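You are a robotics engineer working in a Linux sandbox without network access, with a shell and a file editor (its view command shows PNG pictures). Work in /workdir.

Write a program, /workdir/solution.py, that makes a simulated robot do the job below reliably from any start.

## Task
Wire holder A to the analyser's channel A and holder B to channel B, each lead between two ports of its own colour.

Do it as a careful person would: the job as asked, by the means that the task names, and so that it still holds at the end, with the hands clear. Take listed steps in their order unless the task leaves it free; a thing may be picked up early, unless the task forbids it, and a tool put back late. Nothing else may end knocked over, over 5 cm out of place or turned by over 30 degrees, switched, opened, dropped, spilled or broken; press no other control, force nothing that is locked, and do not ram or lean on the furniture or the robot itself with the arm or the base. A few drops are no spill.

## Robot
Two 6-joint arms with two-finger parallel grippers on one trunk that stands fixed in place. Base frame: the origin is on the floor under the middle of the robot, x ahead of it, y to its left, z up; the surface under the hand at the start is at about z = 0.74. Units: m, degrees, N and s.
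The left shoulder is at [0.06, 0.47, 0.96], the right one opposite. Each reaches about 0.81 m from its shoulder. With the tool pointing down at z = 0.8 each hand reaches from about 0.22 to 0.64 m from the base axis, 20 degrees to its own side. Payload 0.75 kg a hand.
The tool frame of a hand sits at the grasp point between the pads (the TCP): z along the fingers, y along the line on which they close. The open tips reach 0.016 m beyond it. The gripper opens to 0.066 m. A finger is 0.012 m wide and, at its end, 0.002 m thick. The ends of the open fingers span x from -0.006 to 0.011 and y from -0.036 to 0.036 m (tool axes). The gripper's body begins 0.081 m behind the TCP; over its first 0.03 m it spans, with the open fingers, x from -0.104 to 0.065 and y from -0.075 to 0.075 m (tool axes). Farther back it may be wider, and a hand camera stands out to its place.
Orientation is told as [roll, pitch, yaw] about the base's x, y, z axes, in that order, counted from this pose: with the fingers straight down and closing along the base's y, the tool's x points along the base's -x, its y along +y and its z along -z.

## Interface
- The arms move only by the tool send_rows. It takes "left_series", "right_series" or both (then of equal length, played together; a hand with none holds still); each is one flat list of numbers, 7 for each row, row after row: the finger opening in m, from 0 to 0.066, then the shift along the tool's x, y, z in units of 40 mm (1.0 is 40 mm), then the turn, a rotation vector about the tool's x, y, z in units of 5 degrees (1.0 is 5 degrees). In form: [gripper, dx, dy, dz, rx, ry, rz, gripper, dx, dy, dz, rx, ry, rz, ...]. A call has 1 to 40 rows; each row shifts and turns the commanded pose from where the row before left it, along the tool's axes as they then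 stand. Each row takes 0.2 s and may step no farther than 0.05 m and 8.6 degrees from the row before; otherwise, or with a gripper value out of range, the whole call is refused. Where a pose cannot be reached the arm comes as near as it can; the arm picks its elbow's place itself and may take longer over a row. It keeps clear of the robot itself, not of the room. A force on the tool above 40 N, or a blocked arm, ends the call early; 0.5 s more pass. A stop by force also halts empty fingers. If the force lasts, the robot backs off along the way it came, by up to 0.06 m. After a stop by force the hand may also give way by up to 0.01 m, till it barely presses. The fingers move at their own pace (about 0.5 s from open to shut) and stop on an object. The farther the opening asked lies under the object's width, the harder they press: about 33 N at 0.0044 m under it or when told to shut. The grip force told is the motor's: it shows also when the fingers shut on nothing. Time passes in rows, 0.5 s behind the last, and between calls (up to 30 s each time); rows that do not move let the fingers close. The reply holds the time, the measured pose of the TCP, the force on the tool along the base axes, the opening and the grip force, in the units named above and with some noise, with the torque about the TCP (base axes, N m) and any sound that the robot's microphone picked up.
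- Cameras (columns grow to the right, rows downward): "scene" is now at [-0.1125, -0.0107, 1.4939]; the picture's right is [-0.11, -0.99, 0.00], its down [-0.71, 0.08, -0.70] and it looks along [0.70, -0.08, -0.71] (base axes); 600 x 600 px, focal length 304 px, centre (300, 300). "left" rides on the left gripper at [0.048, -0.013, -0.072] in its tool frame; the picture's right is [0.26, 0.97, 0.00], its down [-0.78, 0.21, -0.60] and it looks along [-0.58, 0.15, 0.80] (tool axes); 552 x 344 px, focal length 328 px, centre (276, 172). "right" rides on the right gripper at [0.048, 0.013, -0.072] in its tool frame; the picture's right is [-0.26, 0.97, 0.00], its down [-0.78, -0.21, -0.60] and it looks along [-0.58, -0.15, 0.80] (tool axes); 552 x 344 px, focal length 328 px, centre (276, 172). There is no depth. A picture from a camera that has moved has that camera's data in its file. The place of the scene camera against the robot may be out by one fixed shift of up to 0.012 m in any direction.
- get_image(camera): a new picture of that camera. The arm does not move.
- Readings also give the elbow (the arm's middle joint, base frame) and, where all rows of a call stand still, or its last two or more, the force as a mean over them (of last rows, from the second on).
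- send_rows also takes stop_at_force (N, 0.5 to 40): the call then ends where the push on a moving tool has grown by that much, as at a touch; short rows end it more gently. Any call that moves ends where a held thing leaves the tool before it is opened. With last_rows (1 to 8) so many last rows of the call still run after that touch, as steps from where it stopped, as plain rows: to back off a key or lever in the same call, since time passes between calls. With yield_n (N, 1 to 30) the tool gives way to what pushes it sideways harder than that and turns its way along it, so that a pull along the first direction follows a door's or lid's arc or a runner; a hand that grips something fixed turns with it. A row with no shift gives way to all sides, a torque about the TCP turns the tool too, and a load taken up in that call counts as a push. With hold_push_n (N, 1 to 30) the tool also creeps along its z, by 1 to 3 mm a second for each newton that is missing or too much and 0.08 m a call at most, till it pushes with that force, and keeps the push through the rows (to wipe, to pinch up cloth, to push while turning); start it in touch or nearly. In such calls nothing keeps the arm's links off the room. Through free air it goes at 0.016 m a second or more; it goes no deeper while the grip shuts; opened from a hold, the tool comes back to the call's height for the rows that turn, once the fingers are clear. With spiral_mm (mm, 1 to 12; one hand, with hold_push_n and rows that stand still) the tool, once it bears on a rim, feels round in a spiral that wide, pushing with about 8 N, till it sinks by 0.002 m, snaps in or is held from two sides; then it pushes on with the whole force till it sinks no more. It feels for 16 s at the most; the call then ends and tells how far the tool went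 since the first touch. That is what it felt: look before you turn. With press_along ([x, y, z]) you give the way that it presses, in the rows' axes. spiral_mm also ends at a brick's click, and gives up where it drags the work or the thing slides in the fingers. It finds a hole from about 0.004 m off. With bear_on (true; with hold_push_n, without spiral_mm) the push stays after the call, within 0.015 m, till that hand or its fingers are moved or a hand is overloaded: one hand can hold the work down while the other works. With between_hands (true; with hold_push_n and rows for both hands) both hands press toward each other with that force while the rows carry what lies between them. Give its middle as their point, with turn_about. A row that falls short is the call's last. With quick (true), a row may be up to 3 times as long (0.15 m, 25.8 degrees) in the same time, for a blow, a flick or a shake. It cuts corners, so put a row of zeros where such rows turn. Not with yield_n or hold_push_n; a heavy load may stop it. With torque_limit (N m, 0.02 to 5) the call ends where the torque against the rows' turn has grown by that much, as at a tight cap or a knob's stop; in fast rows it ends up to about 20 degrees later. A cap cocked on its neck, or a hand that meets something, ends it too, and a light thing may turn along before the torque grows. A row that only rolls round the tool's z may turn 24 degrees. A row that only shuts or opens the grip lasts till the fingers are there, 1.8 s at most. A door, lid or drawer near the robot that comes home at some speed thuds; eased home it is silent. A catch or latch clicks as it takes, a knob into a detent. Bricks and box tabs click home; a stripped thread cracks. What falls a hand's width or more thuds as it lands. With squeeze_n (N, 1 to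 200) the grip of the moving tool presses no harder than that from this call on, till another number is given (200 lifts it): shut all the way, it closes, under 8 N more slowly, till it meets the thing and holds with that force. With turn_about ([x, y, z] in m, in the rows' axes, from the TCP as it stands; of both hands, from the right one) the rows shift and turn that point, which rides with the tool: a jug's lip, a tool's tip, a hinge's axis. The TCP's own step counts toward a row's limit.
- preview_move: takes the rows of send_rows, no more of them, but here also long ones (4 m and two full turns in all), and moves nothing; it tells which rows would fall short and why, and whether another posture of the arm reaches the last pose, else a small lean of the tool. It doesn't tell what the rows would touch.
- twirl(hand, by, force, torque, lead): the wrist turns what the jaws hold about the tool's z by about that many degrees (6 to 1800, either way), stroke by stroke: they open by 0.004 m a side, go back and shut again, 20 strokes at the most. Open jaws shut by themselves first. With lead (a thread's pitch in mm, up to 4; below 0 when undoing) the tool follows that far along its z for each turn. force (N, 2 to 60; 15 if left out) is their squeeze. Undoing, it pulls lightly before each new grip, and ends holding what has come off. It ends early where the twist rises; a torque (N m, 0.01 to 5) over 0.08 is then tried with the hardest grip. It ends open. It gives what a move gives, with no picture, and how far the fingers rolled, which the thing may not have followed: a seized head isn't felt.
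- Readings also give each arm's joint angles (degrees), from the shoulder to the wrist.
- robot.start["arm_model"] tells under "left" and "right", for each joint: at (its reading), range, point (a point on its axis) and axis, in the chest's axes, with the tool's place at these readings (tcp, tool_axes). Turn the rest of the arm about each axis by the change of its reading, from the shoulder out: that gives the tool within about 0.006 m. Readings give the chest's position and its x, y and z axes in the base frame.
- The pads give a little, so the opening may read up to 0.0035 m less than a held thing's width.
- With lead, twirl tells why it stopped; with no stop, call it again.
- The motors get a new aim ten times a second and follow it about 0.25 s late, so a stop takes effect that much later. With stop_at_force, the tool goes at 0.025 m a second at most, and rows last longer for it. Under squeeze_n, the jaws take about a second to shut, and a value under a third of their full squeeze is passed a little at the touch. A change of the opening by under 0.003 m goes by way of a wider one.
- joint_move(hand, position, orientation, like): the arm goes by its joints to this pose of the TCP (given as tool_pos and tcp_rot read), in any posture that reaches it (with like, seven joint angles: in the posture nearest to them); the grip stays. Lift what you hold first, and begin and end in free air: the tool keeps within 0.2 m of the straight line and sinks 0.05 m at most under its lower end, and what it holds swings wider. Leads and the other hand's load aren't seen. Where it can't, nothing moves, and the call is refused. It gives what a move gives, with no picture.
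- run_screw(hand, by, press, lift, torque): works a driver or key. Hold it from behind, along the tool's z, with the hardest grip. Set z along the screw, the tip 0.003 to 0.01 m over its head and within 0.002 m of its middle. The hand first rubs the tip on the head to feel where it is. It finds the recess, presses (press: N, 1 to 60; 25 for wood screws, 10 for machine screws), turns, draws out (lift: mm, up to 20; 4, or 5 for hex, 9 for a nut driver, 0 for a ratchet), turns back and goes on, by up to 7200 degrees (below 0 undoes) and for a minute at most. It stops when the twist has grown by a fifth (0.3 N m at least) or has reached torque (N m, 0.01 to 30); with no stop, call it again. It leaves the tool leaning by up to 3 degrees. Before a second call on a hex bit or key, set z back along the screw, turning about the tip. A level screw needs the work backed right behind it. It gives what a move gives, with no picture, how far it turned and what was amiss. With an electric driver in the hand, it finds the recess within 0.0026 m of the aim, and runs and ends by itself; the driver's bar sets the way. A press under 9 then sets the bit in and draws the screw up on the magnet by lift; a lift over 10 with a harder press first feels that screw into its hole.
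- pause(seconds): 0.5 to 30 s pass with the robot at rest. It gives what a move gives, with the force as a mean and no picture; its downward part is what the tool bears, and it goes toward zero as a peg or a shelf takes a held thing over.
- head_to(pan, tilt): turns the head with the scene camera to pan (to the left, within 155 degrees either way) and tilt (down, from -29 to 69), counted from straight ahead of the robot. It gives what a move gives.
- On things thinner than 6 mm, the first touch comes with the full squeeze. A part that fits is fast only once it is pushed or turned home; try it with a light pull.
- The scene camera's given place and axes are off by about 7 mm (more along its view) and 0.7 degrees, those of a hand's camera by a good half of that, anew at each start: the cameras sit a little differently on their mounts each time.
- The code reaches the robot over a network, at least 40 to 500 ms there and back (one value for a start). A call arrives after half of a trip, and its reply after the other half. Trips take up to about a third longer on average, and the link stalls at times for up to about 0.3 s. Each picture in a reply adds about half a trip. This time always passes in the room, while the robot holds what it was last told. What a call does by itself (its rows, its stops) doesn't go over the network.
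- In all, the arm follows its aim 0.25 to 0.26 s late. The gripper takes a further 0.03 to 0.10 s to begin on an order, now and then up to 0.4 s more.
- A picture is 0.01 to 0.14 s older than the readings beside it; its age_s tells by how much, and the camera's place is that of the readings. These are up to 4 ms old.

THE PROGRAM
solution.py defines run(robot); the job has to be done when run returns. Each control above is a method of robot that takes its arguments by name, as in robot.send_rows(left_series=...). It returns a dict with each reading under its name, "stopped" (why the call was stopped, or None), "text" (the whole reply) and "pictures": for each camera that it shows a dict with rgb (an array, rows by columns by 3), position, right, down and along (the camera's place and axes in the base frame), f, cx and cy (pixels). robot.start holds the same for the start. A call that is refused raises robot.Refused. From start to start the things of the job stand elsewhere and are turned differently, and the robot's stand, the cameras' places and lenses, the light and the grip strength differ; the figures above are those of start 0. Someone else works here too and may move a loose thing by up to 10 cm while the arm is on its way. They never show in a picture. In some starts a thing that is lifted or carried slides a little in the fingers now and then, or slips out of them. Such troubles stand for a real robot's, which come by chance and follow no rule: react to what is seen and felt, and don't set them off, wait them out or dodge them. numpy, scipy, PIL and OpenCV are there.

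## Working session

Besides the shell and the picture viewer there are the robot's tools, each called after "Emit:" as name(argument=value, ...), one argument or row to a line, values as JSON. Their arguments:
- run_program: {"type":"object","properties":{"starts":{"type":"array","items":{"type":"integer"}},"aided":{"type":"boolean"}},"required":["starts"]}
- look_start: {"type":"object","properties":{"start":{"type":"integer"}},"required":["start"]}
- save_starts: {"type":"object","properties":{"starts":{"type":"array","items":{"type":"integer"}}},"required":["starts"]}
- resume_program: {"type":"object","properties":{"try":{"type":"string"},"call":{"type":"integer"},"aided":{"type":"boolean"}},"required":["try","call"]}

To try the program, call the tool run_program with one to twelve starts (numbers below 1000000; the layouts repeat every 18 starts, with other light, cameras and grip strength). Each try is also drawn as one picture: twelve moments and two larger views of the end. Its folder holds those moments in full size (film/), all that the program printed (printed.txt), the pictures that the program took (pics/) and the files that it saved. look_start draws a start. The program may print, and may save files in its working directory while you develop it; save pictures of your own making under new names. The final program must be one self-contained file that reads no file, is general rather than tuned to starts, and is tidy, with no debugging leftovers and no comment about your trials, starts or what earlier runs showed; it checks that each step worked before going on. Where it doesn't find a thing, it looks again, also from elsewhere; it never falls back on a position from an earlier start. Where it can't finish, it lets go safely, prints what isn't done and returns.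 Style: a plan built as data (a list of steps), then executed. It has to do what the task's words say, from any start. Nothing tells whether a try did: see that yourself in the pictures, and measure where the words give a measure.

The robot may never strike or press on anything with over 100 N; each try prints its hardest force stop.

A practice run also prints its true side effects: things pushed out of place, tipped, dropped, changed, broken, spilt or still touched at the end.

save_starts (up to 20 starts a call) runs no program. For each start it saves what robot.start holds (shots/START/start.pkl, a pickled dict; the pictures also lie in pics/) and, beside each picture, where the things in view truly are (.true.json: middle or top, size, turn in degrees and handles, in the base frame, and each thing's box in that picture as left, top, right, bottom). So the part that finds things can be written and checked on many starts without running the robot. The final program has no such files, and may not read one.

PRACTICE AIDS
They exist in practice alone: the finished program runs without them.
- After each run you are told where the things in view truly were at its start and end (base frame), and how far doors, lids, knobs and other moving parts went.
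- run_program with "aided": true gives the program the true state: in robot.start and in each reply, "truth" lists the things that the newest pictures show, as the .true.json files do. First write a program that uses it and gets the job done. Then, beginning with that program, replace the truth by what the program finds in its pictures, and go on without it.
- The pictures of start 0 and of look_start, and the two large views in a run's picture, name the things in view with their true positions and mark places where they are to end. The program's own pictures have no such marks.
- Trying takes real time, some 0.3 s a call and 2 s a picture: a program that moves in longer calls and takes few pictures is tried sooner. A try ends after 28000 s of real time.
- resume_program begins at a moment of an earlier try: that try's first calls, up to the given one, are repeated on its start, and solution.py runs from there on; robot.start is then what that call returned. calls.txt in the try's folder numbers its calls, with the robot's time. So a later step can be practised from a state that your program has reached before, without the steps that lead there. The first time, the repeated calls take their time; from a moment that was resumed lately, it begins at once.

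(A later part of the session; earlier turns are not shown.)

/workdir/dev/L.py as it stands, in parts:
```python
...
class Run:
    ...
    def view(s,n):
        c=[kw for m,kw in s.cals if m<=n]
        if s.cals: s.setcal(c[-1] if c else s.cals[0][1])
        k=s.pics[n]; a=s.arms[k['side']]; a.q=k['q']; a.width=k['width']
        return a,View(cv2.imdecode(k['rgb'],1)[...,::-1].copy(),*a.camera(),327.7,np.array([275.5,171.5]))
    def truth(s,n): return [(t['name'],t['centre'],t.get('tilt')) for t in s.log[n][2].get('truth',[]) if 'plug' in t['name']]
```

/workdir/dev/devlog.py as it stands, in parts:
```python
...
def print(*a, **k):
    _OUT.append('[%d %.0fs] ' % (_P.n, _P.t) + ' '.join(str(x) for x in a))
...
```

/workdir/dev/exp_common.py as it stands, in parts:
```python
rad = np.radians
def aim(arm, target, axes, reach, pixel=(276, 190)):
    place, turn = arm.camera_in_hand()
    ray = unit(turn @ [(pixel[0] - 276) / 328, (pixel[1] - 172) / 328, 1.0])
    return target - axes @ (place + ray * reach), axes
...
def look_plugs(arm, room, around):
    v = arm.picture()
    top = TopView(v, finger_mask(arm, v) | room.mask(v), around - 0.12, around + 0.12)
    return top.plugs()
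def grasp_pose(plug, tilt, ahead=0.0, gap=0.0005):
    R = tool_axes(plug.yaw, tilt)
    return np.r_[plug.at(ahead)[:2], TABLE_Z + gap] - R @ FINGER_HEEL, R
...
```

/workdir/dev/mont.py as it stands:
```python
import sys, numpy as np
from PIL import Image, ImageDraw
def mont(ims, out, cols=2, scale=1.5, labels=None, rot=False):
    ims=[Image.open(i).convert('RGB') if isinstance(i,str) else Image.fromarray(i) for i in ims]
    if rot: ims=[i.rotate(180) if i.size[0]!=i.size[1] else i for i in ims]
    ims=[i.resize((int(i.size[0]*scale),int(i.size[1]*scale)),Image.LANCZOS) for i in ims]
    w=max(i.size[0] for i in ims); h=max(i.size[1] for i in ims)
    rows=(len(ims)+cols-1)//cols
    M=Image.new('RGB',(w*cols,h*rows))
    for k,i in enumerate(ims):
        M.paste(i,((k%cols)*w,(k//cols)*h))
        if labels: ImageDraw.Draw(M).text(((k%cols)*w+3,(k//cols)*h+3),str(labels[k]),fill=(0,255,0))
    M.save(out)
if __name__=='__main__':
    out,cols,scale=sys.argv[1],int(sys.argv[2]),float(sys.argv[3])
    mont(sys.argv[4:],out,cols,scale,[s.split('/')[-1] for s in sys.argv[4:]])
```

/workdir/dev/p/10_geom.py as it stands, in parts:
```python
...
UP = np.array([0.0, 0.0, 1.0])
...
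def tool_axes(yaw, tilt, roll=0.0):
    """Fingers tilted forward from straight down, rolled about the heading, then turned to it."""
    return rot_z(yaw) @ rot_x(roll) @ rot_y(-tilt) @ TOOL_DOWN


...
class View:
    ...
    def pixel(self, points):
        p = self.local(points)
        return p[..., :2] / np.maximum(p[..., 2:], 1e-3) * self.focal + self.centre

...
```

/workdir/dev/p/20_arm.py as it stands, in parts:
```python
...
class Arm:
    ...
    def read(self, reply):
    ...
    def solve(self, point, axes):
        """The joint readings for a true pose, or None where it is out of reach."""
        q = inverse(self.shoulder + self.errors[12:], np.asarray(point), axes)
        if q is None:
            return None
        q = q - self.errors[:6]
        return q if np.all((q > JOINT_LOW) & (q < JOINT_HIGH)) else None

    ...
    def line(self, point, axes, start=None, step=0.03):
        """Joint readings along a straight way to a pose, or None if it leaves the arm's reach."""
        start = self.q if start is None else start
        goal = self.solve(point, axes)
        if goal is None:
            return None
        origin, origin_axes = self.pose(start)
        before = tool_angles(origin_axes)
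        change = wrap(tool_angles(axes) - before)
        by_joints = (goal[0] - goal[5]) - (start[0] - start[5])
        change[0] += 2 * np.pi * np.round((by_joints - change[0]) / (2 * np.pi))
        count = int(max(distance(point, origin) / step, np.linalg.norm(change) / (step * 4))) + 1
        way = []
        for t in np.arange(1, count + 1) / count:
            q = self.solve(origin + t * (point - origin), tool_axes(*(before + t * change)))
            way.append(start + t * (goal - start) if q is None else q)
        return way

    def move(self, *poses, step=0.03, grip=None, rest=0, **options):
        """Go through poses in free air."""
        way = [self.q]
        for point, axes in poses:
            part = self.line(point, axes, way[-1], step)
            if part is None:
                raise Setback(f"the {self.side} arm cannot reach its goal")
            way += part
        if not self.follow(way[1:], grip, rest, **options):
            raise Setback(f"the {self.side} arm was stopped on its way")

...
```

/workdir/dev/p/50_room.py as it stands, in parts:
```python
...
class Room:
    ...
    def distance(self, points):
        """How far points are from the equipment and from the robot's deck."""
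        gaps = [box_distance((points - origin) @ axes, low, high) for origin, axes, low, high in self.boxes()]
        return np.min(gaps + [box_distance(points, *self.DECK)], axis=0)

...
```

```bash
cd /workdir/dev; cat exp_common.py exp.py devlog.py L.py build.sh
```

```text
rad = np.radians
def aim(arm, target, axes, reach, pixel=(276, 190)):
    place, turn = arm.camera_in_hand()
    ray = unit(turn @ [(pixel[0] - 276) / 328, (pixel[1] - 172) / 328, 1.0])
    return target - axes @ (place + ray * reach), axes
def park(arm):
    p, R = arm.pose()
    arm.move((np.r_[p[:2], max(p[2], 0.9)], R), (np.array([0.26, 0.5 * arm.sign, 1.06]), tool_axes(0, 0)))
def calibrate(robot, sides=('left', 'right')):
    arms = [Arm(robot, s) for s in SIDES]
    for a in arms: park(a)
    panels = find_panels(view_of(robot.get_image(camera='scene')['pictures']['scene']))
    cal = Calibration(arms, panels); room = Room(panels)
    for a in arms:
        if a.side not in sides: continue
        order = [0, 1, 2] if a.sign > 0 else [3, 2, 1]
        for i, yaw, tilt, roll in [(0, 0, 10, 0), (0, 45, 5, 0), (0, 35, 35, 0), (0, 0, 40, 0), (0, -10, 20, 25), (0, -40, 35, 0), (0, -60, 5, 0), (1, -25, 10, 0), (1, -35, 40, 0), (1, 10, 30, -25), (2, -45, 35, 0)]:
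            for reach in np.arange(0.16, 0.42, 0.02):
                p, R = aim(a, panels[order[i]].middle, tool_axes(rad(yaw) * a.sign, rad(tilt), rad(roll) * a.sign), reach)
                if a.solve(p, R) is not None and room.clearance(p, R, 0.066) > 0.045 and p[2] > 0.81:
                    a.move((p, R), rest=2); v = a.picture(); print(a.side, i, yaw, tilt, round(reach, 2), len(cal.add(a, v, 60))); break
        park(a)
    cal.fit()
    print(cal.misfit, [a.errors for a in arms], panels)
    note('cal', errors=[a.errors for a in arms], panels=[(p.middle, p.yaw) for p in panels])
    return arms, panels, room, cal
def look_plugs(arm, room, around):
    v = arm.picture()
    top = TopView(v, finger_mask(arm, v) | room.mask(v), around - 0.12, around + 0.12)
    return top.plugs()
def grasp_pose(plug, tilt, ahead=0.0, gap=0.0005):
    R = tool_axes(plug.yaw, tilt)
    return np.r_[plug.at(ahead)[:2], TABLE_Z + gap] - R @ FINGER_HEEL, R
def pick(arm, room, colour, guess, yaw, tilt, ahead=0.0):
    plug = Plug(colour, np.array(guess), yaw)
    for h in (0.09, 0.035):
        p, R = grasp_pose(plug, tilt, ahead)
        arm.move((p + UP * h - heading(plug.yaw) * h * 0.7, R), rest=2, grip=0.066)
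        plug = min([x for x in look_plugs(arm, room, plug.middle) if x.colour == colour], key=lambda x: distance(x.middle, plug.middle)); print(plug)
    p, R = grasp_pose(plug, tilt, ahead)
    arm.move((p + UP * 0.018, R), grip=0.026); arm.settle(p + UP * 0.018, R, 0.001)
    arm.move((p + UP * 0.004, R), step=0.005); print('down', (arm.pose()[0] - p) * 1000)
    for k in range(3):
        arm.move((p, R), step=0.003); print('down', (arm.pose()[0] - p) * 1000, arm.force)
        if abs(arm.pose()[0][2] - p[2]) < 0.0005: break
    arm.picture()
    arm.set_grip(0.0, 5); p1, R1 = arm.pose(); print('shut', arm.width, arm.reply[arm.side + '_gripper_force'], (p1 - p) * 1000, np.degrees(turn_between(R, R1)))
    arm.picture()
    b, u = R1.T @ (plug.middle - p1), R1.T @ heading(plug.yaw); print('hold', b, u)
    b[1] = 0; u[1] = 0; u = unit(u); note('hold', b=b, u=u)
    arm.move((p + UP * 0.045, R), step=0.012, rest=2); print('lifted', arm.width); arm.picture()
    return b, u
def port_pose(panel, colour, b, u, gap, roll=0.0):
    R = tool_axes(panel.yaw, np.arctan2(u[2], -u[0]), roll)
    return panel.port(colour) - heading(panel.yaw) * (HALF_BODY + gap) - R @ b, R
def tip_err(arm, panel, colour, b, u):
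    p, R = arm.pose(); return rot_z(panel.yaw).T @ (p + R @ (b + u * (HALF_BODY + PIN_LENGTH[colour])) - panel.port(colour)) * 1000
def run(robot):
    (L, R), panels, room, cal = calibrate(robot)
    for colour, guess, yaw, tilt in [('yellow', [0.403, 0.328, 0.746], 95, 35), ('black', [0.354, 0.226, 0.746], 90, 20), ('red', [0.364, 0.393, 0.746], 80, 48)]:
        b, u = pick(L, room, colour, guess, rad(yaw), rad(tilt))
        pin = PIN_LENGTH[colour]
        p, A = port_pose(panels[0], colour, b, u, pin + 0.03)
        L.move((p, A), step=0.02, rest=2); L.picture()
        if colour == 'yellow':
            R.move(aim(R, p, tool_axes(rad(75), rad(40)), 0.42, (276, 150)), rest=2)
        for gap in (0.012, 0.004):
            p, A = port_pose(panels[0], colour, b, u, pin + gap)
            L.move((p, A), step=0.006); print('tip', tip_err(L, panels[0], colour, b, u))
            for k in range(3):
                L.move((p, A)); print('  tip', tip_err(L, panels[0], colour, b, u), np.degrees(L.lag))
        L.picture(); R.picture()
        for gap in np.arange(pin, -0.013, -0.003):
            p, A = port_pose(panels[0], colour, b, u, gap)
            L.follow([L.solve(p, A)], touching=True) if gap > 0 else L.send([L.solve(p, A) + lag], [0.0], touching=True)
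            if gap > 0: lag = L.lag.copy()
            print('push', round(gap * 1000), tip_err(L, panels[0], colour, b, u), L.force, L.width, [l for l in L.reply['text'].split('\n') if 'sound' in l or 'click' in l])
        L.picture(); R.picture()
        L.follow([L.q + 1e-9]); L.send([L.q], [0.0]); L.set_grip(0.024); L.picture()
        p, A = L.pose(); L.move((p - A[:, 2] * 0.04, A), step=0.01, rest=2); L.set_grip(0.066); L.picture(); R.picture()
        L.move((p + UP * 0.08 - heading(0) * 0.06, A))
    park(L); park(R)


import pickle as _pickle, traceback as _tb, builtins as _b
NOTES = []
class _Proxy:
    def __init__(s, robot):
        s._r = robot; s.start = robot.start; s.Refused = robot.Refused; s.n = 0; s.t = 0
        s.log = [('start', None, {k: v for k, v in robot.start.items() if k != 'pictures'})]
    def __getattr__(s, name):
        f = getattr(s._r, name)
        def call(**kw):
            r = f(**kw); s.n += 1; s.t = r.get('time', s.t)
            d = {k: v for k, v in r.items() if k != 'pictures'}
            d['pictures'] = {c: {k: v for k, v in p.items() if k != 'rgb'} for c, p in r.get('pictures', {}).items()}
            s.log.append((name, kw, d))
            return r
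        return call
_P = None; _OUT = []
def note(tag, **kw):
    NOTES.append((_P.n, tag, kw))
def print(*a, **k):
    _OUT.append('[%d %.0fs] ' % (_P.n, _P.t) + ' '.join(str(x) for x in a))
_picture = Arm.picture
def _pic(self):
    v = _picture(self)
    note('pic', side=self.side, q=self.q.copy(), errors=self.errors.copy(), width=self.width, place=v.place, axes=v.axes, rgb=cv2.imencode('.png', v.rgb[..., ::-1])[1] if SAVE_RGB else None)
    return v
Arm.picture = _pic
SAVE_RGB = True
_run = run
def run(robot):
    global _P
    np.set_printoptions(precision=4, suppress=True, linewidth=200)
    _P = _Proxy(robot)
    try:
        _run(_P)
    except Exception:
        _OUT.append(_tb.format_exc()); _b.print(_tb.format_exc()[-600:])
    finally:
        _pickle.dump((_P.log, NOTES), open('log.pkl', 'wb')); open('out.txt', 'w').write('\n'.join(_OUT) + '\n')
        _b.print(_OUT[-1][-200:] if _OUT else '')
import sys,pickle,glob,time,os
os.environ['OMP_NUM_THREADS']='1'
sys.path.insert(0,'/workdir/dev')
for f in sorted(glob.glob('/workdir/dev/p/*.py')): exec(compile(open(f).read(),f,'exec'))
from mont import mont
from PIL import Image
np.set_printoptions(precision=4,suppress=True,linewidth=200)
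class Rb: pass
class Run:
        s.log,s.notes=pickle.load(open(f'/workdir/runs/{path}/log.pkl','rb')); s.path=path
        rb=Rb(); rb.start=s.log[0][2]; s.arms={k:Arm(rb,k) for k in SIDES}
        s.pics={n:kw for n,t,kw in s.notes if t=='pic'}
        s.cals=[(n,kw) for n,t,kw in s.notes if t=='cal']
        if s.cals: s.setcal(s.cals[0][1])
    def setcal(s,kw):
        s.panels=[Panel(nm,m,y) for nm,(m,y) in zip(PANELS,kw['panels'])]; s.room=Room(s.panels)
        for a,e in zip(s.arms.values(),kw['errors']): a.errors=e
    def view(s,n):
        c=[kw for m,kw in s.cals if m<=n]
        if s.cals: s.setcal(c[-1] if c else s.cals[0][1])
        k=s.pics[n]; a=s.arms[k['side']]; a.q=k['q']; a.width=k['width']
        return a,View(cv2.imdecode(k['rgb'],1)[...,::-1].copy(),*a.camera(),327.7,np.array([275.5,171.5]))
    def truth(s,n): return [(t['name'],t['centre'],t.get('tilt')) for t in s.log[n][2].get('truth',[]) if 'plug' in t['name']]
#!/bin/bash
cd /workdir
case $1 in
 exp) cat dev/p/[1-5]*.py dev/exp_common.py dev/exp.py dev/devlog.py > solution.py;;
 dev) cat dev/p/*.py dev/devlog.py > solution.py;;
 final) cat dev/p/*.py > solution.py;;
esac
python3 -m py_compile solution.py
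```

```bash
cd /workdir; cat runs/005_start0/out.txt | cut -c1-260 | tail -30; ls runs/005_start0 runs/005_start0/pics | head -60; ls start0/pics; cat dev/mont.py
```

```text
[13 23s] left 0 -60 5 0.22 4
[15 26s] left 1 -25 10 0.18 2
[17 29s] left 1 -35 40 0.28 5
[19 32s] left 1 10 30 0.18 3
[21 35s] left 2 -45 35 0.22 3
[24 45s] right 0 0 10 0.16 3
[26 48s] right 0 45 5 0.26 3
[28 50s] right 0 35 35 0.22 3
[30 53s] right 0 -10 20 0.18 2
[32 57s] right 0 -40 35 0.22 4
[34 60s] right 0 -60 5 0.22 4
[36 63s] right 1 -25 10 0.18 3
[38 67s] right 1 10 30 0.22 4
[39 71s] 0.09964491635963668 [array([-0.0158, -0.0005,  0.0031,  0.0249, -0.0357, -0.0689, -0.0017,  0.0007, -0.0007, -0.0002, -0.0077, -0.0008, -0.0017, -0.0009, -0.0029]), array([-0.0062,  0.0045,  0.0031, -0.0083,  0.0267, -0.0416, -0.0001, -0.0019,  0.0006
[41 77s] Plug(colour='yellow', middle=array([0.405, 0.327, 0.746]), yaw=np.float64(1.5707963267948966), score=np.float64(0.6561191749368978))
[43 79s] Plug(colour='yellow', middle=array([0.407, 0.314, 0.746]), yaw=np.float64(-1.4835298641951802), score=np.float64(0.9850413027906689))
Traceback (most recent call last):
  File "solution.py", line 742, in run
    _run(_P)
    ~~~~^^^^
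  File "solution.py", line 685, in run
    b, u = pick(L, room, colour, guess, rad(yaw), rad(tilt))
           ~~~~^^^^^^^^^^^^^^^^^^^^^^^^^^^^^^^^^^^^^^^^^^^^^
  File "solution.py", line 665, in pick
    arm.move((p + UP * 0.018, R), grip=0.026); arm.settle(p + UP * 0.018, R, 0.001)
    ~~~~~~~~^^^^^^^^^^^^^^^^^^^^^^^^^^^^^^^^^
  File "solution.py", line 278, in move
    raise Setback(f"the {self.side} arm was stopped on its way")
<run_path>.Setback: the left arm was stopped on its way

runs/005_start0:
calls.txt
film
film.png
log.pkl
out.txt
pics
printed.txt
solution.py

runs/005_start0/pics:
000_left.json
000_left.png
000_right.json
000_right.png
000_scene.json
000_scene.png
004_scene.json
004_scene.png
006_left.json
006_left.png
009_left.json
009_left.png
011_left.json
011_left.png
014_left.json
014_left.png
016_left.json
016_left.png
019_left.json
019_left.png
021_left.json
021_left.png
024_left.json
024_left.png
026_left.json
026_left.png
030_right.json
030_right.png
033_right.json
033_right.png
035_right.json
035_right.png
038_right.json
038_right.png
040_right.json
040_right.png
043_right.json
043_right.png
045_right.json
045_right.png
048_right.json
048_right.png
052_left.json
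052_left.png
054_left.json
054_left.png
000_left.json
000_left.png
000_right.json
000_right.png
000_scene.json
000_scene.png
import sys, numpy as np
from PIL import Image, ImageDraw
def mont(ims, out, cols=2, scale=1.5, labels=None, rot=False):
    ims=[Image.open(i).convert('RGB') if isinstance(i,str) else Image.fromarray(i) for i in ims]
    if rot: ims=[i.rotate(180) if i.size[0]!=i.size[1] else i for i in ims]
    ims=[i.resize((int(i.size[0]*scale),int(i.size[1]*scale)),Image.LANCZOS) for i in ims]
    w=max(i.size[0] for i in ims); h=max(i.size[1] for i in ims)
    rows=(len(ims)+cols-1)//cols
    M=Image.new('RGB',(w*cols,h*rows))
    for k,i in enumerate(ims):
        M.paste(i,((k%cols)*w,(k//cols)*h))
        if labels: ImageDraw.Draw(M).text(((k%cols)*w+3,(k//cols)*h+3),str(labels[k]),fill=(0,255,0))
    M.save(out)
if __name__=='__main__':
    out,cols,scale=sys.argv[1],int(sys.argv[2]),float(sys.argv[3])
    mont(sys.argv[4:],out,cols,scale,[s.split('/')[-1] for s in sys.argv[4:]])
```

View /workdir/start0/pics/000_scene.png

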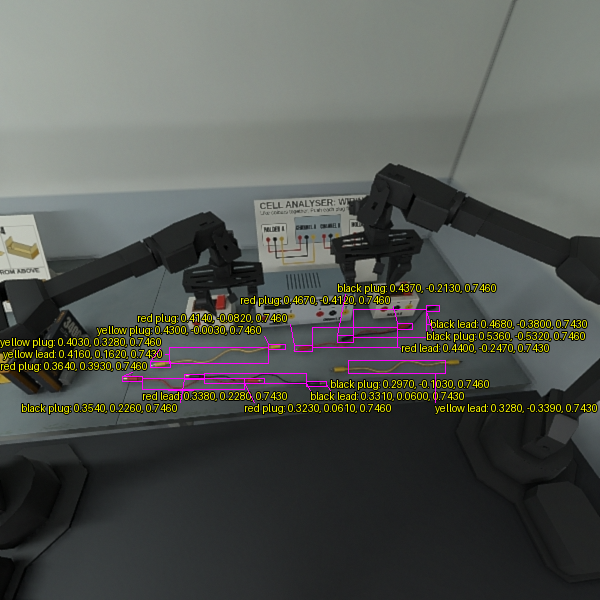

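```bash
cd /workdir; rm -f /tmp/a.png; python3 dev/mont.py /tmp/a.png 2 1.3 runs/005_start0/pics/{006_left,014_left,052_left,054_left}.png; cat runs/005_start0/calls.txt | tail -8 | cut -c1-200
```

```text
37 66.7 s send_rows
38 66.9 s get_image
39 71.2 s send_rows
40 76.7 s send_rows
41 76.9 s get_image
42 78.8 s send_rows
43 79.0 s get_image
44 83.4 s send_rows
```

View /tmp/a.png

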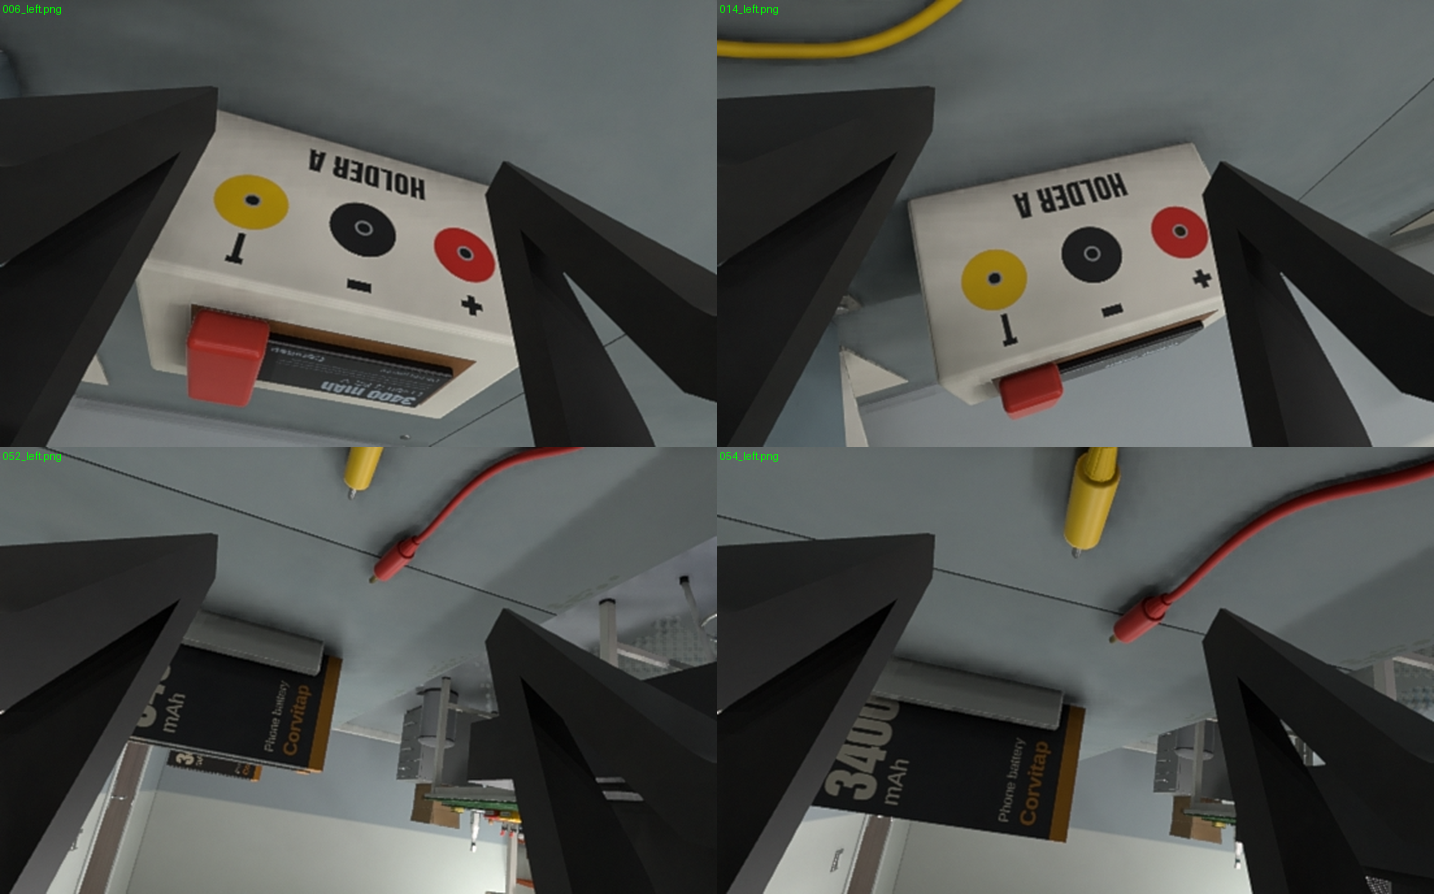

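```bash
cd /workdir/dev; python3 - <<'EOF'
import re
s=open('p/20_arm.py').read()
old=s[s.index("        way = []\n        for t in np.arange(1, count + 1) / count:"):s.index("    def move(self")]
new='''        shares = np.arange(1, count + 1) / count
        way = [self.solve(origin + t * (point - origin), tool_axes(*(before + t * change))) for t in shares]
        if any(q is None for q in way) or np.abs(np.diff([start] + way, axis=0)).max() > 0.5:
            count = max(count, int(np.abs(goal - start).max() / (step * 5)) + 1)
            way = list(np.linspace(start, goal, count + 1)[1:])
        return way

'''
s=s.replace(old,new)
open('p/20_arm.py','w').write(s)
s=open('exp_common.py').read()
old=s[s.index("    for h in (0.09, 0.035):"):s.index("    p, R = grasp_pose(plug, tilt, ahead)\n    arm.move((p + UP * 0.018")]
new='''    for reach in (0.19,):
        arm.move(aim(arm, plug.middle, tool_axes(plug.yaw, rad(-10)), reach, (276, 120)), rest=2, grip=0.066)
        plug = min([x for x in look_plugs(arm, room, plug.middle) if x.colour == colour], key=lambda x: distance(x.middle, plug.middle)); print(plug)
'''
s=s.replace(old,new)
open('exp_common.py','w').write(s)
EOF
./build.sh exp
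```

```text
(no output)
```

Emit:
run_program(
  starts=[0],
  aided=true,
)

```text
start 0: the program ran to its end; ended at 236 s after 176 calls; force stops 4, the hardest at 40 N; side effects: none; picture: runs/006_start0/film.png
truly, at the start (base frame, m): red lead middle [0.338, 0.228, 0.743]; red plug middle [0.364, 0.393, 0.746], turned 29.0 degrees; red plug middle [0.323, 0.061, 0.746], turned 166.0 degrees; black lead middle [0.331, 0.06, 0.743]; black plug middle [0.354, 0.226, 0.746], turned 154.0 degrees; black plug middle [0.297, -0.103, 0.746], turned 166.0 degrees; yellow lead middle [0.416, 0.162, 0.743]; yellow plug middle [0.403, 0.328, 0.746], turned 169.0 degrees; yellow plug middle [0.43, -0.003, 0.746], turned 146.0 degrees; red lead middle [0.44, -0.247, 0.743]; red plug middle [0.414, -0.082, 0.746], turned 131.0 degrees; red plug middle [0.467, -0.412, 0.746], turned 32.0 degrees; black lead middle [0.468, -0.38, 0.743]; black plug middle [0.437, -0.213, 0.746], turned 21.0 degrees; black plug middle [0.536, -0.532, 0.746], turned -166.0 degrees; yellow lead middle [0.328, -0.339, 0.743]
truly, at the end (base frame, m): red lead middle [0.369, 0.201, 0.753]; red plug middle [0.491, 0.231, 0.784], turned -81.0 degrees; red plug middle [0.321, 0.061, 0.746], turned 173.0 degrees; black lead middle [0.381, 0.094, 0.759]; black plug middle [0.498, 0.19, 0.785], turned 86.0 degrees; black plug middle [0.309, -0.055, 0.746], turned 136.0 degrees; yellow lead middle [0.409, 0.13, 0.753]; yellow plug middle [0.491, 0.151, 0.784], turned -64.0 degrees; yellow plug middle [0.43, -0.005, 0.746], turned -171.0 degrees; red lead middle [0.44, -0.247, 0.743]; red plug middle [0.414, -0.082, 0.746], turned 131.0 degrees; red plug middle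 [0.467, -0.412, 0.746], turned 32.0 degrees; black lead middle [0.468, -0.38, 0.743]; black plug middle [0.437, -0.213, 0.746], turned 21.0 degrees; black plug middle [0.536, -0.532, 0.746], turned -166.0 degrees; yellow lead middle [0.328, -0.339, 0.743]
[163 219s] push -11 [19.4179 -0.1093 -7.9467] [-1.5  0.9  4.6] 0.011 []
```

```bash
cd /workdir; sed -n '22,200p' runs/006_start0/out.txt | cut -c1-170; python3 - <<'EOF'
import sys; sys.path.insert(0,'dev')
from L import *
r=Run('006_start0'); print([(n,k['side'][0]) for n,k in r.pics.items() if n>39])
EOF
```

```text
[46 87s] down [ 0.0788  1.2216 -1.5516] [ 4.6 -3.4 -3.4]
[47 88s] down [-0.127   0.2363 -1.1547] [-1.8  1.5 -3.2]
[49 90s] shut 0.0104 33.6 [ 0.4724 -0.8608  0.1622] [0.0072 0.1008 0.0112]
[50 90s] hold [0.0042 0.0005 0.0121] [-0.8202  0.0002  0.5721]
[51 93s] lifted 0.0104
[56 104s] tip [-11.9032  -0.2728   1.5071]
[57 105s]   tip [-11.8125   0.2585  -0.202 ] [ 0.0988  0.9717 -0.502  -0.3139  0.3161 -0.4   ]
[58 106s]   tip [-10.9458   1.066    0.3485] [-0.2218  0.9271 -0.3352  0.2935  0.1085 -0.4   ]
[59 107s]   tip [-11.6993  -0.3052   0.2137] [-0.1547  0.8958  0.3417 -0.0261 -0.2867  0.005 ]
[60 108s] tip [-5.067  -0.0094 -1.1027]
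[61 109s]   tip [-4.4528  1.095  -1.3414] [ 0.1184 -0.8969 -0.5812 -0.2639  0.2824  0.2823]
[62 110s]   tip [-3.1755  0.6327 -0.1972] [-0.2128 -0.9993 -0.3328  0.1633  0.0947 -0.4   ]
[63 111s]   tip [-3.3038  0.2358  0.2501] [-0.1771 -1.0831  0.3694 -0.2564 -0.3567  0.3115]
[66 112s] push 14 [ 0.1439 -0.399   2.5912] [-5.2  4.9  2.4] 0.0104 []
[67 113s] push 11 [ 2.8962 -0.3096  2.2599] [-8.4  7.2  4.2] 0.0104 []
[68 114s] push 8 [ 4.0869 -0.4652 -0.6591] [-9.8  7.8  5.7] 0.0103 []
[69 115s] push 5 [ 6.519  -0.6486 -1.917 ] [-15.8  10.    6.9] 0.0105 []
[70 116s] push 2 [ 7.139  -0.3057 -3.6237] [-24.3  13.9   8.5] 0.0102 []
[71 117s] push -1 [ 7.9638 -0.6785 -4.6946] [-30.8  14.9  11. ] 0.0102 []
[72 118s] push -4 [10.3038 -0.7489 -5.7642] [-32.   16.2   9.6] 0.0107 []
[73 119s] push -7 [13.3591 -0.8423 -6.6548] [-33.9  17.6   9.9] 0.011 []
[74 120s] push -10 [15.8064 -0.666  -7.0557] [-33.5  16.9   9.2] 0.011 []
[87 135s] Plug(colour='black', middle=array([0.357, 0.216, 0.746]), yaw=np.float64(1.3526301702956056), score=np.float64(0.7735695242934842))
[90 139s] down [ 0.2915 -0.4429  4.6247]
[91 140s] down [-0.0569 -0.5694  0.6324] [-2.   0.2  4.2]
[92 141s] down [ 0.177  -0.7292  0.4966] [-6.5  4.7  3.8]
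[94 143s] shut 0.0107 32.7 [-0.011  -0.6082  0.3853] [-0.2306 -0.1448 -0.3243]
[95 143s] hold [0.0057 0.0001 0.0114] [-0.9388 -0.0067  0.3444]
[96 146s] lifted 0.0107
[100 153s] tip [-12.8588  -0.8581  -0.4571]
[101 154s]   tip [-11.8371   0.0199  -0.41  ] [ 0.046   0.9277 -0.1763  0.5     0.1648 -0.4   ]
[102 154s]   tip [-11.4247   0.4307  -0.2586] [-0.179  -0.9307  0.3851  0.5    -0.2447 -0.3354]
[103 155s]   tip [-11.4241   0.16    -0.1455] [-0.25   -0.9872  0.4626  0.5    -0.2557 -0.4   ]
[104 156s] tip [-4.2711 -1.6117  4.7754]
[105 157s]   tip [-3.1801 -0.6686  1.959 ] [ 0.1404  1.1952 -0.1469  0.5    -0.3686 -0.4   ]
[106 158s]   tip [-2.9752 -0.5739  1.703 ] [ 0.206   1.2379  0.5326  0.2873 -0.5    -0.0314]
[107 159s]   tip [-2.8933 -0.4296  0.9539] [ 0.1173  1.262   0.6861  0.0813 -0.4132  0.3027]
[110 161s] push 16 [-3.1319 -0.4128 -1.1281] [-13.4   6.2   5.3] 0.0108 []
[111 162s] push 13 [-2.05   -0.8591 -3.9412] [-16.9   8.    4.6] 0.0108 []
[112 163s] push 10 [ 2.7366 -0.3757 -3.3132] [-16.5   6.1   4.2] 0.0107 []
[113 164s] push 7 [ 5.3556 -0.4837 -2.8452] [-19.4   7.2   4.2] 0.0107 []
[114 164s] push 4 [ 5.849  -0.6138 -3.0104] [-25.5   7.3   2.9] 0.0107 []
[115 165s] push 1 [ 7.9707 -0.5977 -3.9603] [-33.2  11.5   5.6] 0.0109 []
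[116 166s] push -2 [16.5351 -0.6259 -2.4789] [-30.4   8.3   3.1] 0.0108 []
[117 167s] push -5 [20.9163 -0.6484 -1.1293] [-35.8  10.8   5. ] 0.0109 []
[118 168s] push -8 [20.6221 -0.1002 -0.9981] [-3.4  1.2  5.2] 0.0108 []
[119 170s] push -11 [20.6971 -0.1996 -1.2685] [-3.8  1.1  6.5] 0.0109 []
[132 184s] Plug(colour='red', middle=array([0.366, 0.387, 0.746]), yaw=np.float64(1.439896632895322), score=np.float64(1.0))
[135 189s] down [ 1.3369 -0.6728  4.4461]
[136 190s] down [ 0.8209 -0.2478  0.4163] [-3.5  1.8  3.4]
[138 192s] shut 0.0106 33.4 [ 1.0119 -0.5603 -0.0702] [-0.0003  0.0546 -0.1705]
[139 192s] hold [0.0036 0.0011 0.0126] [-0.6698 -0.002   0.7425]
[140 195s] lifted 0.0106
[144 202s] tip [-12.1452   0.1088   1.5472]
[145 203s]   tip [-11.0052  -0.566   -0.4859] [ 0.118   0.8666 -0.469  -0.2112  0.3838  0.2162]
[146 204s]   tip [-12.0801   1.1759  -1.6074] [-0.2126 -0.9989  0.325   0.1164  0.4681 -0.4   ]
[147 204s]   tip [-12.8525   0.9267  -1.4889] [-0.1599 -1.1189  0.3318  0.5     0.3995 -0.4   ]
[148 206s] tip [-3.64   -1.9822  4.0212]
[149 207s]   tip [-3.7834 -0.1874 -0.3299] [ 0.2443  0.8653 -0.1466  0.2456  0.2434  0.0415]
[150 208s]   tip [-3.7204 -0.3535 -0.609 ] [ 0.1998 -0.9798  0.3461 -0.0146  0.2869  0.4   ]
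[151 208s]   tip [-3.8266 -0.3195 -0.5078] [ 0.191  -1.076   0.3568 -0.5     0.3368  0.4   ]
[154 210s] push 16 [-0.3795  1.0141  1.401 ] [-4.9  3.2  3. ] 0.0106 []
[155 211s] push 13 [ 3.4973 -0.5627  1.9544] [-7.2  4.4  5.6] 0.0106 []
[156 212s] push 10 [ 5.0846 -0.6051 -0.25  ] [-9.3  6.2  7.2] 0.0107 []
[157 213s] push 7 [ 5.7979 -0.6367 -2.3599] [-14.5   6.    6.3] 0.0107 []
[158 214s] push 4 [ 7.4148 -1.007  -4.6814] [-19.3   8.3   6.3] 0.0107 []
[159 215s] push 1 [ 9.5723 -0.938  -6.4382] [-27.2   8.3   7.6] 0.0107 []
[160 216s] push -2 [12.2436 -1.1464 -7.6209] [-33.1   9.3   5.5] 0.0109 []
[161 216s] push -5 [14.3653 -1.0638 -7.9654] [-36.3  11.1   6.7] 0.0109 []
[162 218s] push -8 [16.1722 -0.3509 -7.6929] [-6.6  2.4  8. ] 0.011 []
[163 219s] push -11 [19.4179 -0.1093 -7.9467] [-1.5  0.9  4.6] 0.011 []
[(41, 'l'), (48, 'l'), (50, 'l'), (52, 'l'), (54, 'l'), (64, 'l'), (65, 'r'), (75, 'l'), (76, 'r'), (80, 'l'), (83, 'l'), (84, 'r'), (87, 'l'), (93, 'l'), (95, 'l'), (97, 'l'), (99, 'l'), (108, 'l'), (109, 'r'), (120, 'l'), (121, 'r'), (125, 'l'), (128, 'l'), (129, 'r'), (132, 'l'), (137, 'l'), (139, 'l'), (141, 'l'), (143, 'l'), (152, 'l'), (153, 'r'), (164, 'l'), (165, 'r'), (169, 'l'), (172, 'l'), (173, 'r')]
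```

```bash
cd /workdir; rm -f /tmp/a.png; python3 - <<'EOF'
import sys; sys.path.insert(0,'dev')
from L import *
r=Run('006_start0'); print(r.panels)
ns=[41,48,52,64,75,83, 87,93,97,108,120,128,132,137,141,152,164,172]
ns=[48,52,64,75, 93,97,108,120,137,141,152,164]
mont([r.view(n)[1].rgb[:280,100:480] for n in ns],'/tmp/a.png',4,1.1,ns)
EOF
```

```text
[Panel(name='holder A', middle=array([0.512 , 0.1869, 0.782 ]), yaw=np.float64(-0.008965650012541859)), Panel(name='channel A', middle=array([ 0.5102, -0.0181,  0.782 ]), yaw=np.float64(-0.008132984914519584)), Panel(name='channel B', middle=array([ 0.5088, -0.1879,  0.782 ]), yaw=np.float64(-0.008016880039059007)), Panel(name='holder B', middle=array([ 0.5072, -0.3921,  0.782 ]), yaw=np.float64(-0.011086028360385964))]
```

View /tmp/a.png

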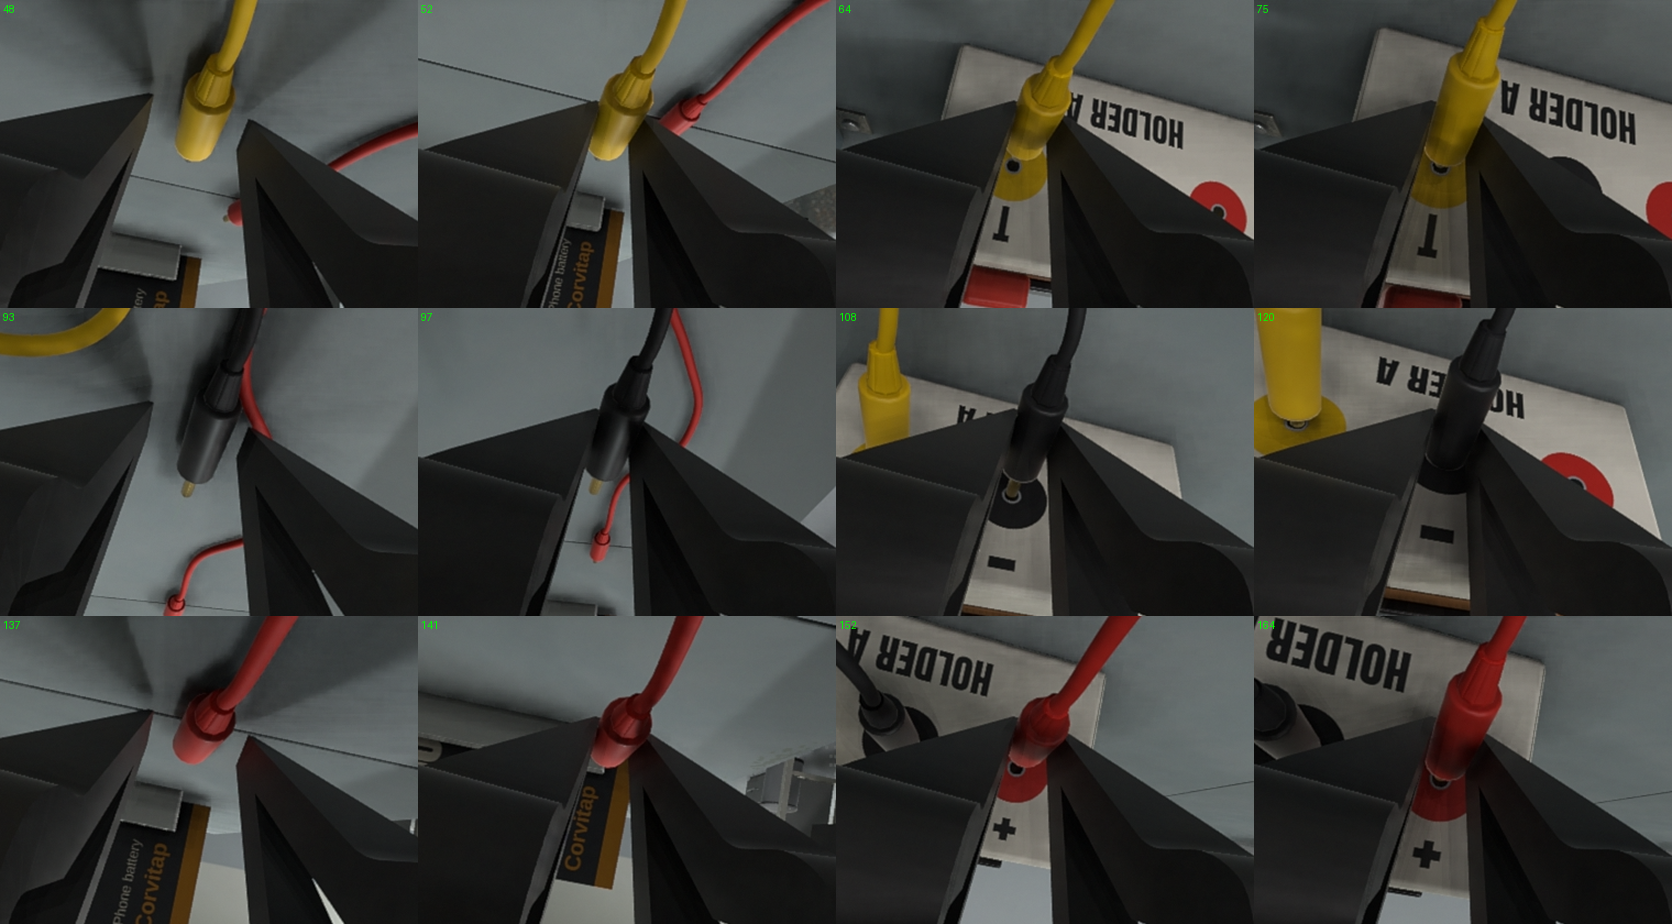

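```bash
cd /workdir; rm -f /tmp/a.png; python3 - <<'EOF'
import sys; sys.path.insert(0,'dev')
from L import *
r=Run('006_start0')
ims=[];ns=[65,76,84,109,121,129,153,165,173]
for n in ns:
    a,v=r.view(n); c=v.pixel(r.panels[0].middle-[0.02,0,0]).astype(int)
    ims.append(v.rgb[c[1]-40:c[1]+40,c[0]-60:c[0]+60][::-1,::-1].copy())
mont(ims,'/tmp/a.png',3,4.2,ns)
for n in (50,52,64,75,83,95,97,108,120,128,139,141,152,164,172): print(n,[(t[0],t[1],t[2]) for t in r.truth(n) if t[1][1]>0.1])
print(r.log[120][2]['truth'][:2])
print(r.log[118][2]['text'])
EOF
```

```text
50 [('red plug', [0.364, 0.393, 0.746], 90), ('black plug', [0.354, 0.226, 0.746], 90), ('yellow plug', [0.404, 0.328, 0.746], 90)]
52 [('red plug', [0.364, 0.393, 0.746], 90), ('black plug', [0.354, 0.226, 0.746], 90), ('yellow plug', [0.401, 0.329, 0.787], 91)]
64 [('red plug', [0.364, 0.393, 0.746], 90), ('black plug', [0.354, 0.226, 0.746], 90), ('yellow plug', [0.482, 0.15, 0.783], 90)]
75 [('red plug', [0.364, 0.393, 0.746], 90), ('black plug', [0.354, 0.226, 0.746], 90), ('yellow plug', [0.492, 0.15, 0.779], 105)]
83 [('red plug', [0.364, 0.393, 0.746], 90), ('black plug', [0.354, 0.226, 0.746], 90), ('yellow plug', [0.491, 0.151, 0.785], 91)]
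95 [('red plug', [0.364, 0.393, 0.746], 90), ('black plug', [0.357, 0.225, 0.746], 90), ('yellow plug', [0.491, 0.151, 0.785], 91)]
97 [('red plug', [0.364, 0.393, 0.746], 90), ('black plug', [0.357, 0.228, 0.79], 90), ('yellow plug', [0.491, 0.151, 0.785], 91)]
108 [('red plug', [0.364, 0.393, 0.746], 90), ('black plug', [0.484, 0.19, 0.783], 92), ('yellow plug', [0.491, 0.151, 0.784], 91)]
120 [('red plug', [0.364, 0.393, 0.746], 90), ('black plug', [0.498, 0.19, 0.784], 91), ('yellow plug', [0.491, 0.151, 0.784], 92)]
128 [('red plug', [0.364, 0.393, 0.746], 90), ('black plug', [0.498, 0.19, 0.785], 91), ('yellow plug', [0.491, 0.151, 0.784], 92)]
139 [('red plug', [0.364, 0.393, 0.746], 90), ('black plug', [0.498, 0.19, 0.785], 91), ('yellow plug', [0.491, 0.151, 0.784], 92)]
141 [('red plug', [0.363, 0.394, 0.79], 90), ('black plug', [0.498, 0.19, 0.785], 91), ('yellow plug', [0.491, 0.151, 0.784], 92)]
152 [('red plug', [0.48, 0.23, 0.782], 90), ('black plug', [0.498, 0.19, 0.785], 91), ('yellow plug', [0.491, 0.151, 0.784], 92)]
164 [('red plug', [0.493, 0.23, 0.777], 110), ('black plug', [0.498, 0.19, 0.785], 91), ('yellow plug', [0.491, 0.151, 0.784], 92)]
172 [('red plug', [0.491, 0.231, 0.784], 92), ('black plug', [0.498, 0.19, 0.785], 91), ('yellow plug', [0.491, 0.151, 0.784], 92)]
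[{'name': 'red lead', 'centre': [0.338, 0.228, 0.743], 'corners': [[0.326, 0.086, 0.746], [0.326, 0.086, 0.746], [0.361, 0.368, 0.746], [0.361, 0.368, 0.746]], 'top_z': 0.746}, {'name': 'red plug', 'centre': [0.364, 0.393, 0.746], 'size': [0.012, 0.012, 0.054], 'yaw': 12.0, 'tilt': 90, 'foot_top_z': [0.74, 0.752]}]
time: 168.3
left_tool_pos: [0.5043, 0.1972, 0.7949]
left_tcp_rot: [2.4, -18.1, -2.7]
left_ft_force: [-3.4, 1.2, 5.2]
left_torque: [-0.12, -0.07, 0.04]
left_gripper_width: 0.0108
left_gripper_force: 33.4
left_joint angles: [36.1, 37.6, 0.0, 88.5, -18.1, 41.4, 46.0]
left_elbow: [0.2459, 0.3337, 1.1629]
right_tool_pos: [0.3222, -0.1422, 0.906]
right_tcp_rot: [0.4, -40.0, 72.4]
right_ft_force: [-1.5, -1.2, -1.2]
right_torque: [0.0, -0.14, -0.09]
right_gripper_width: 0.0663
right_gripper_force: 0.1
right_joint angles: [42.4, 3.5, 0.0, 127.5, 56.6, 23.1, -78.4]
right_elbow: [0.1155, -0.4135, 1.2555]
left joints allow a turn about the tool's z of: [220.0, -130.0]
chest position: [-0.0004, -0.0001, 0.9598]
chest axes: [[1.0, 0.0, 0.0003], [0.0, 1.0, 0.0], [-0.0003, 0.0, 1.0]]
head pan, tilt: [-6.5, 45.5]
stops so far: 1, the hardest at 40 N
stopped in row 1 (left hand): the force on the tool passed its limit at 40 N (the readings are from after the stop); the commanded pose is now the measured one
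```

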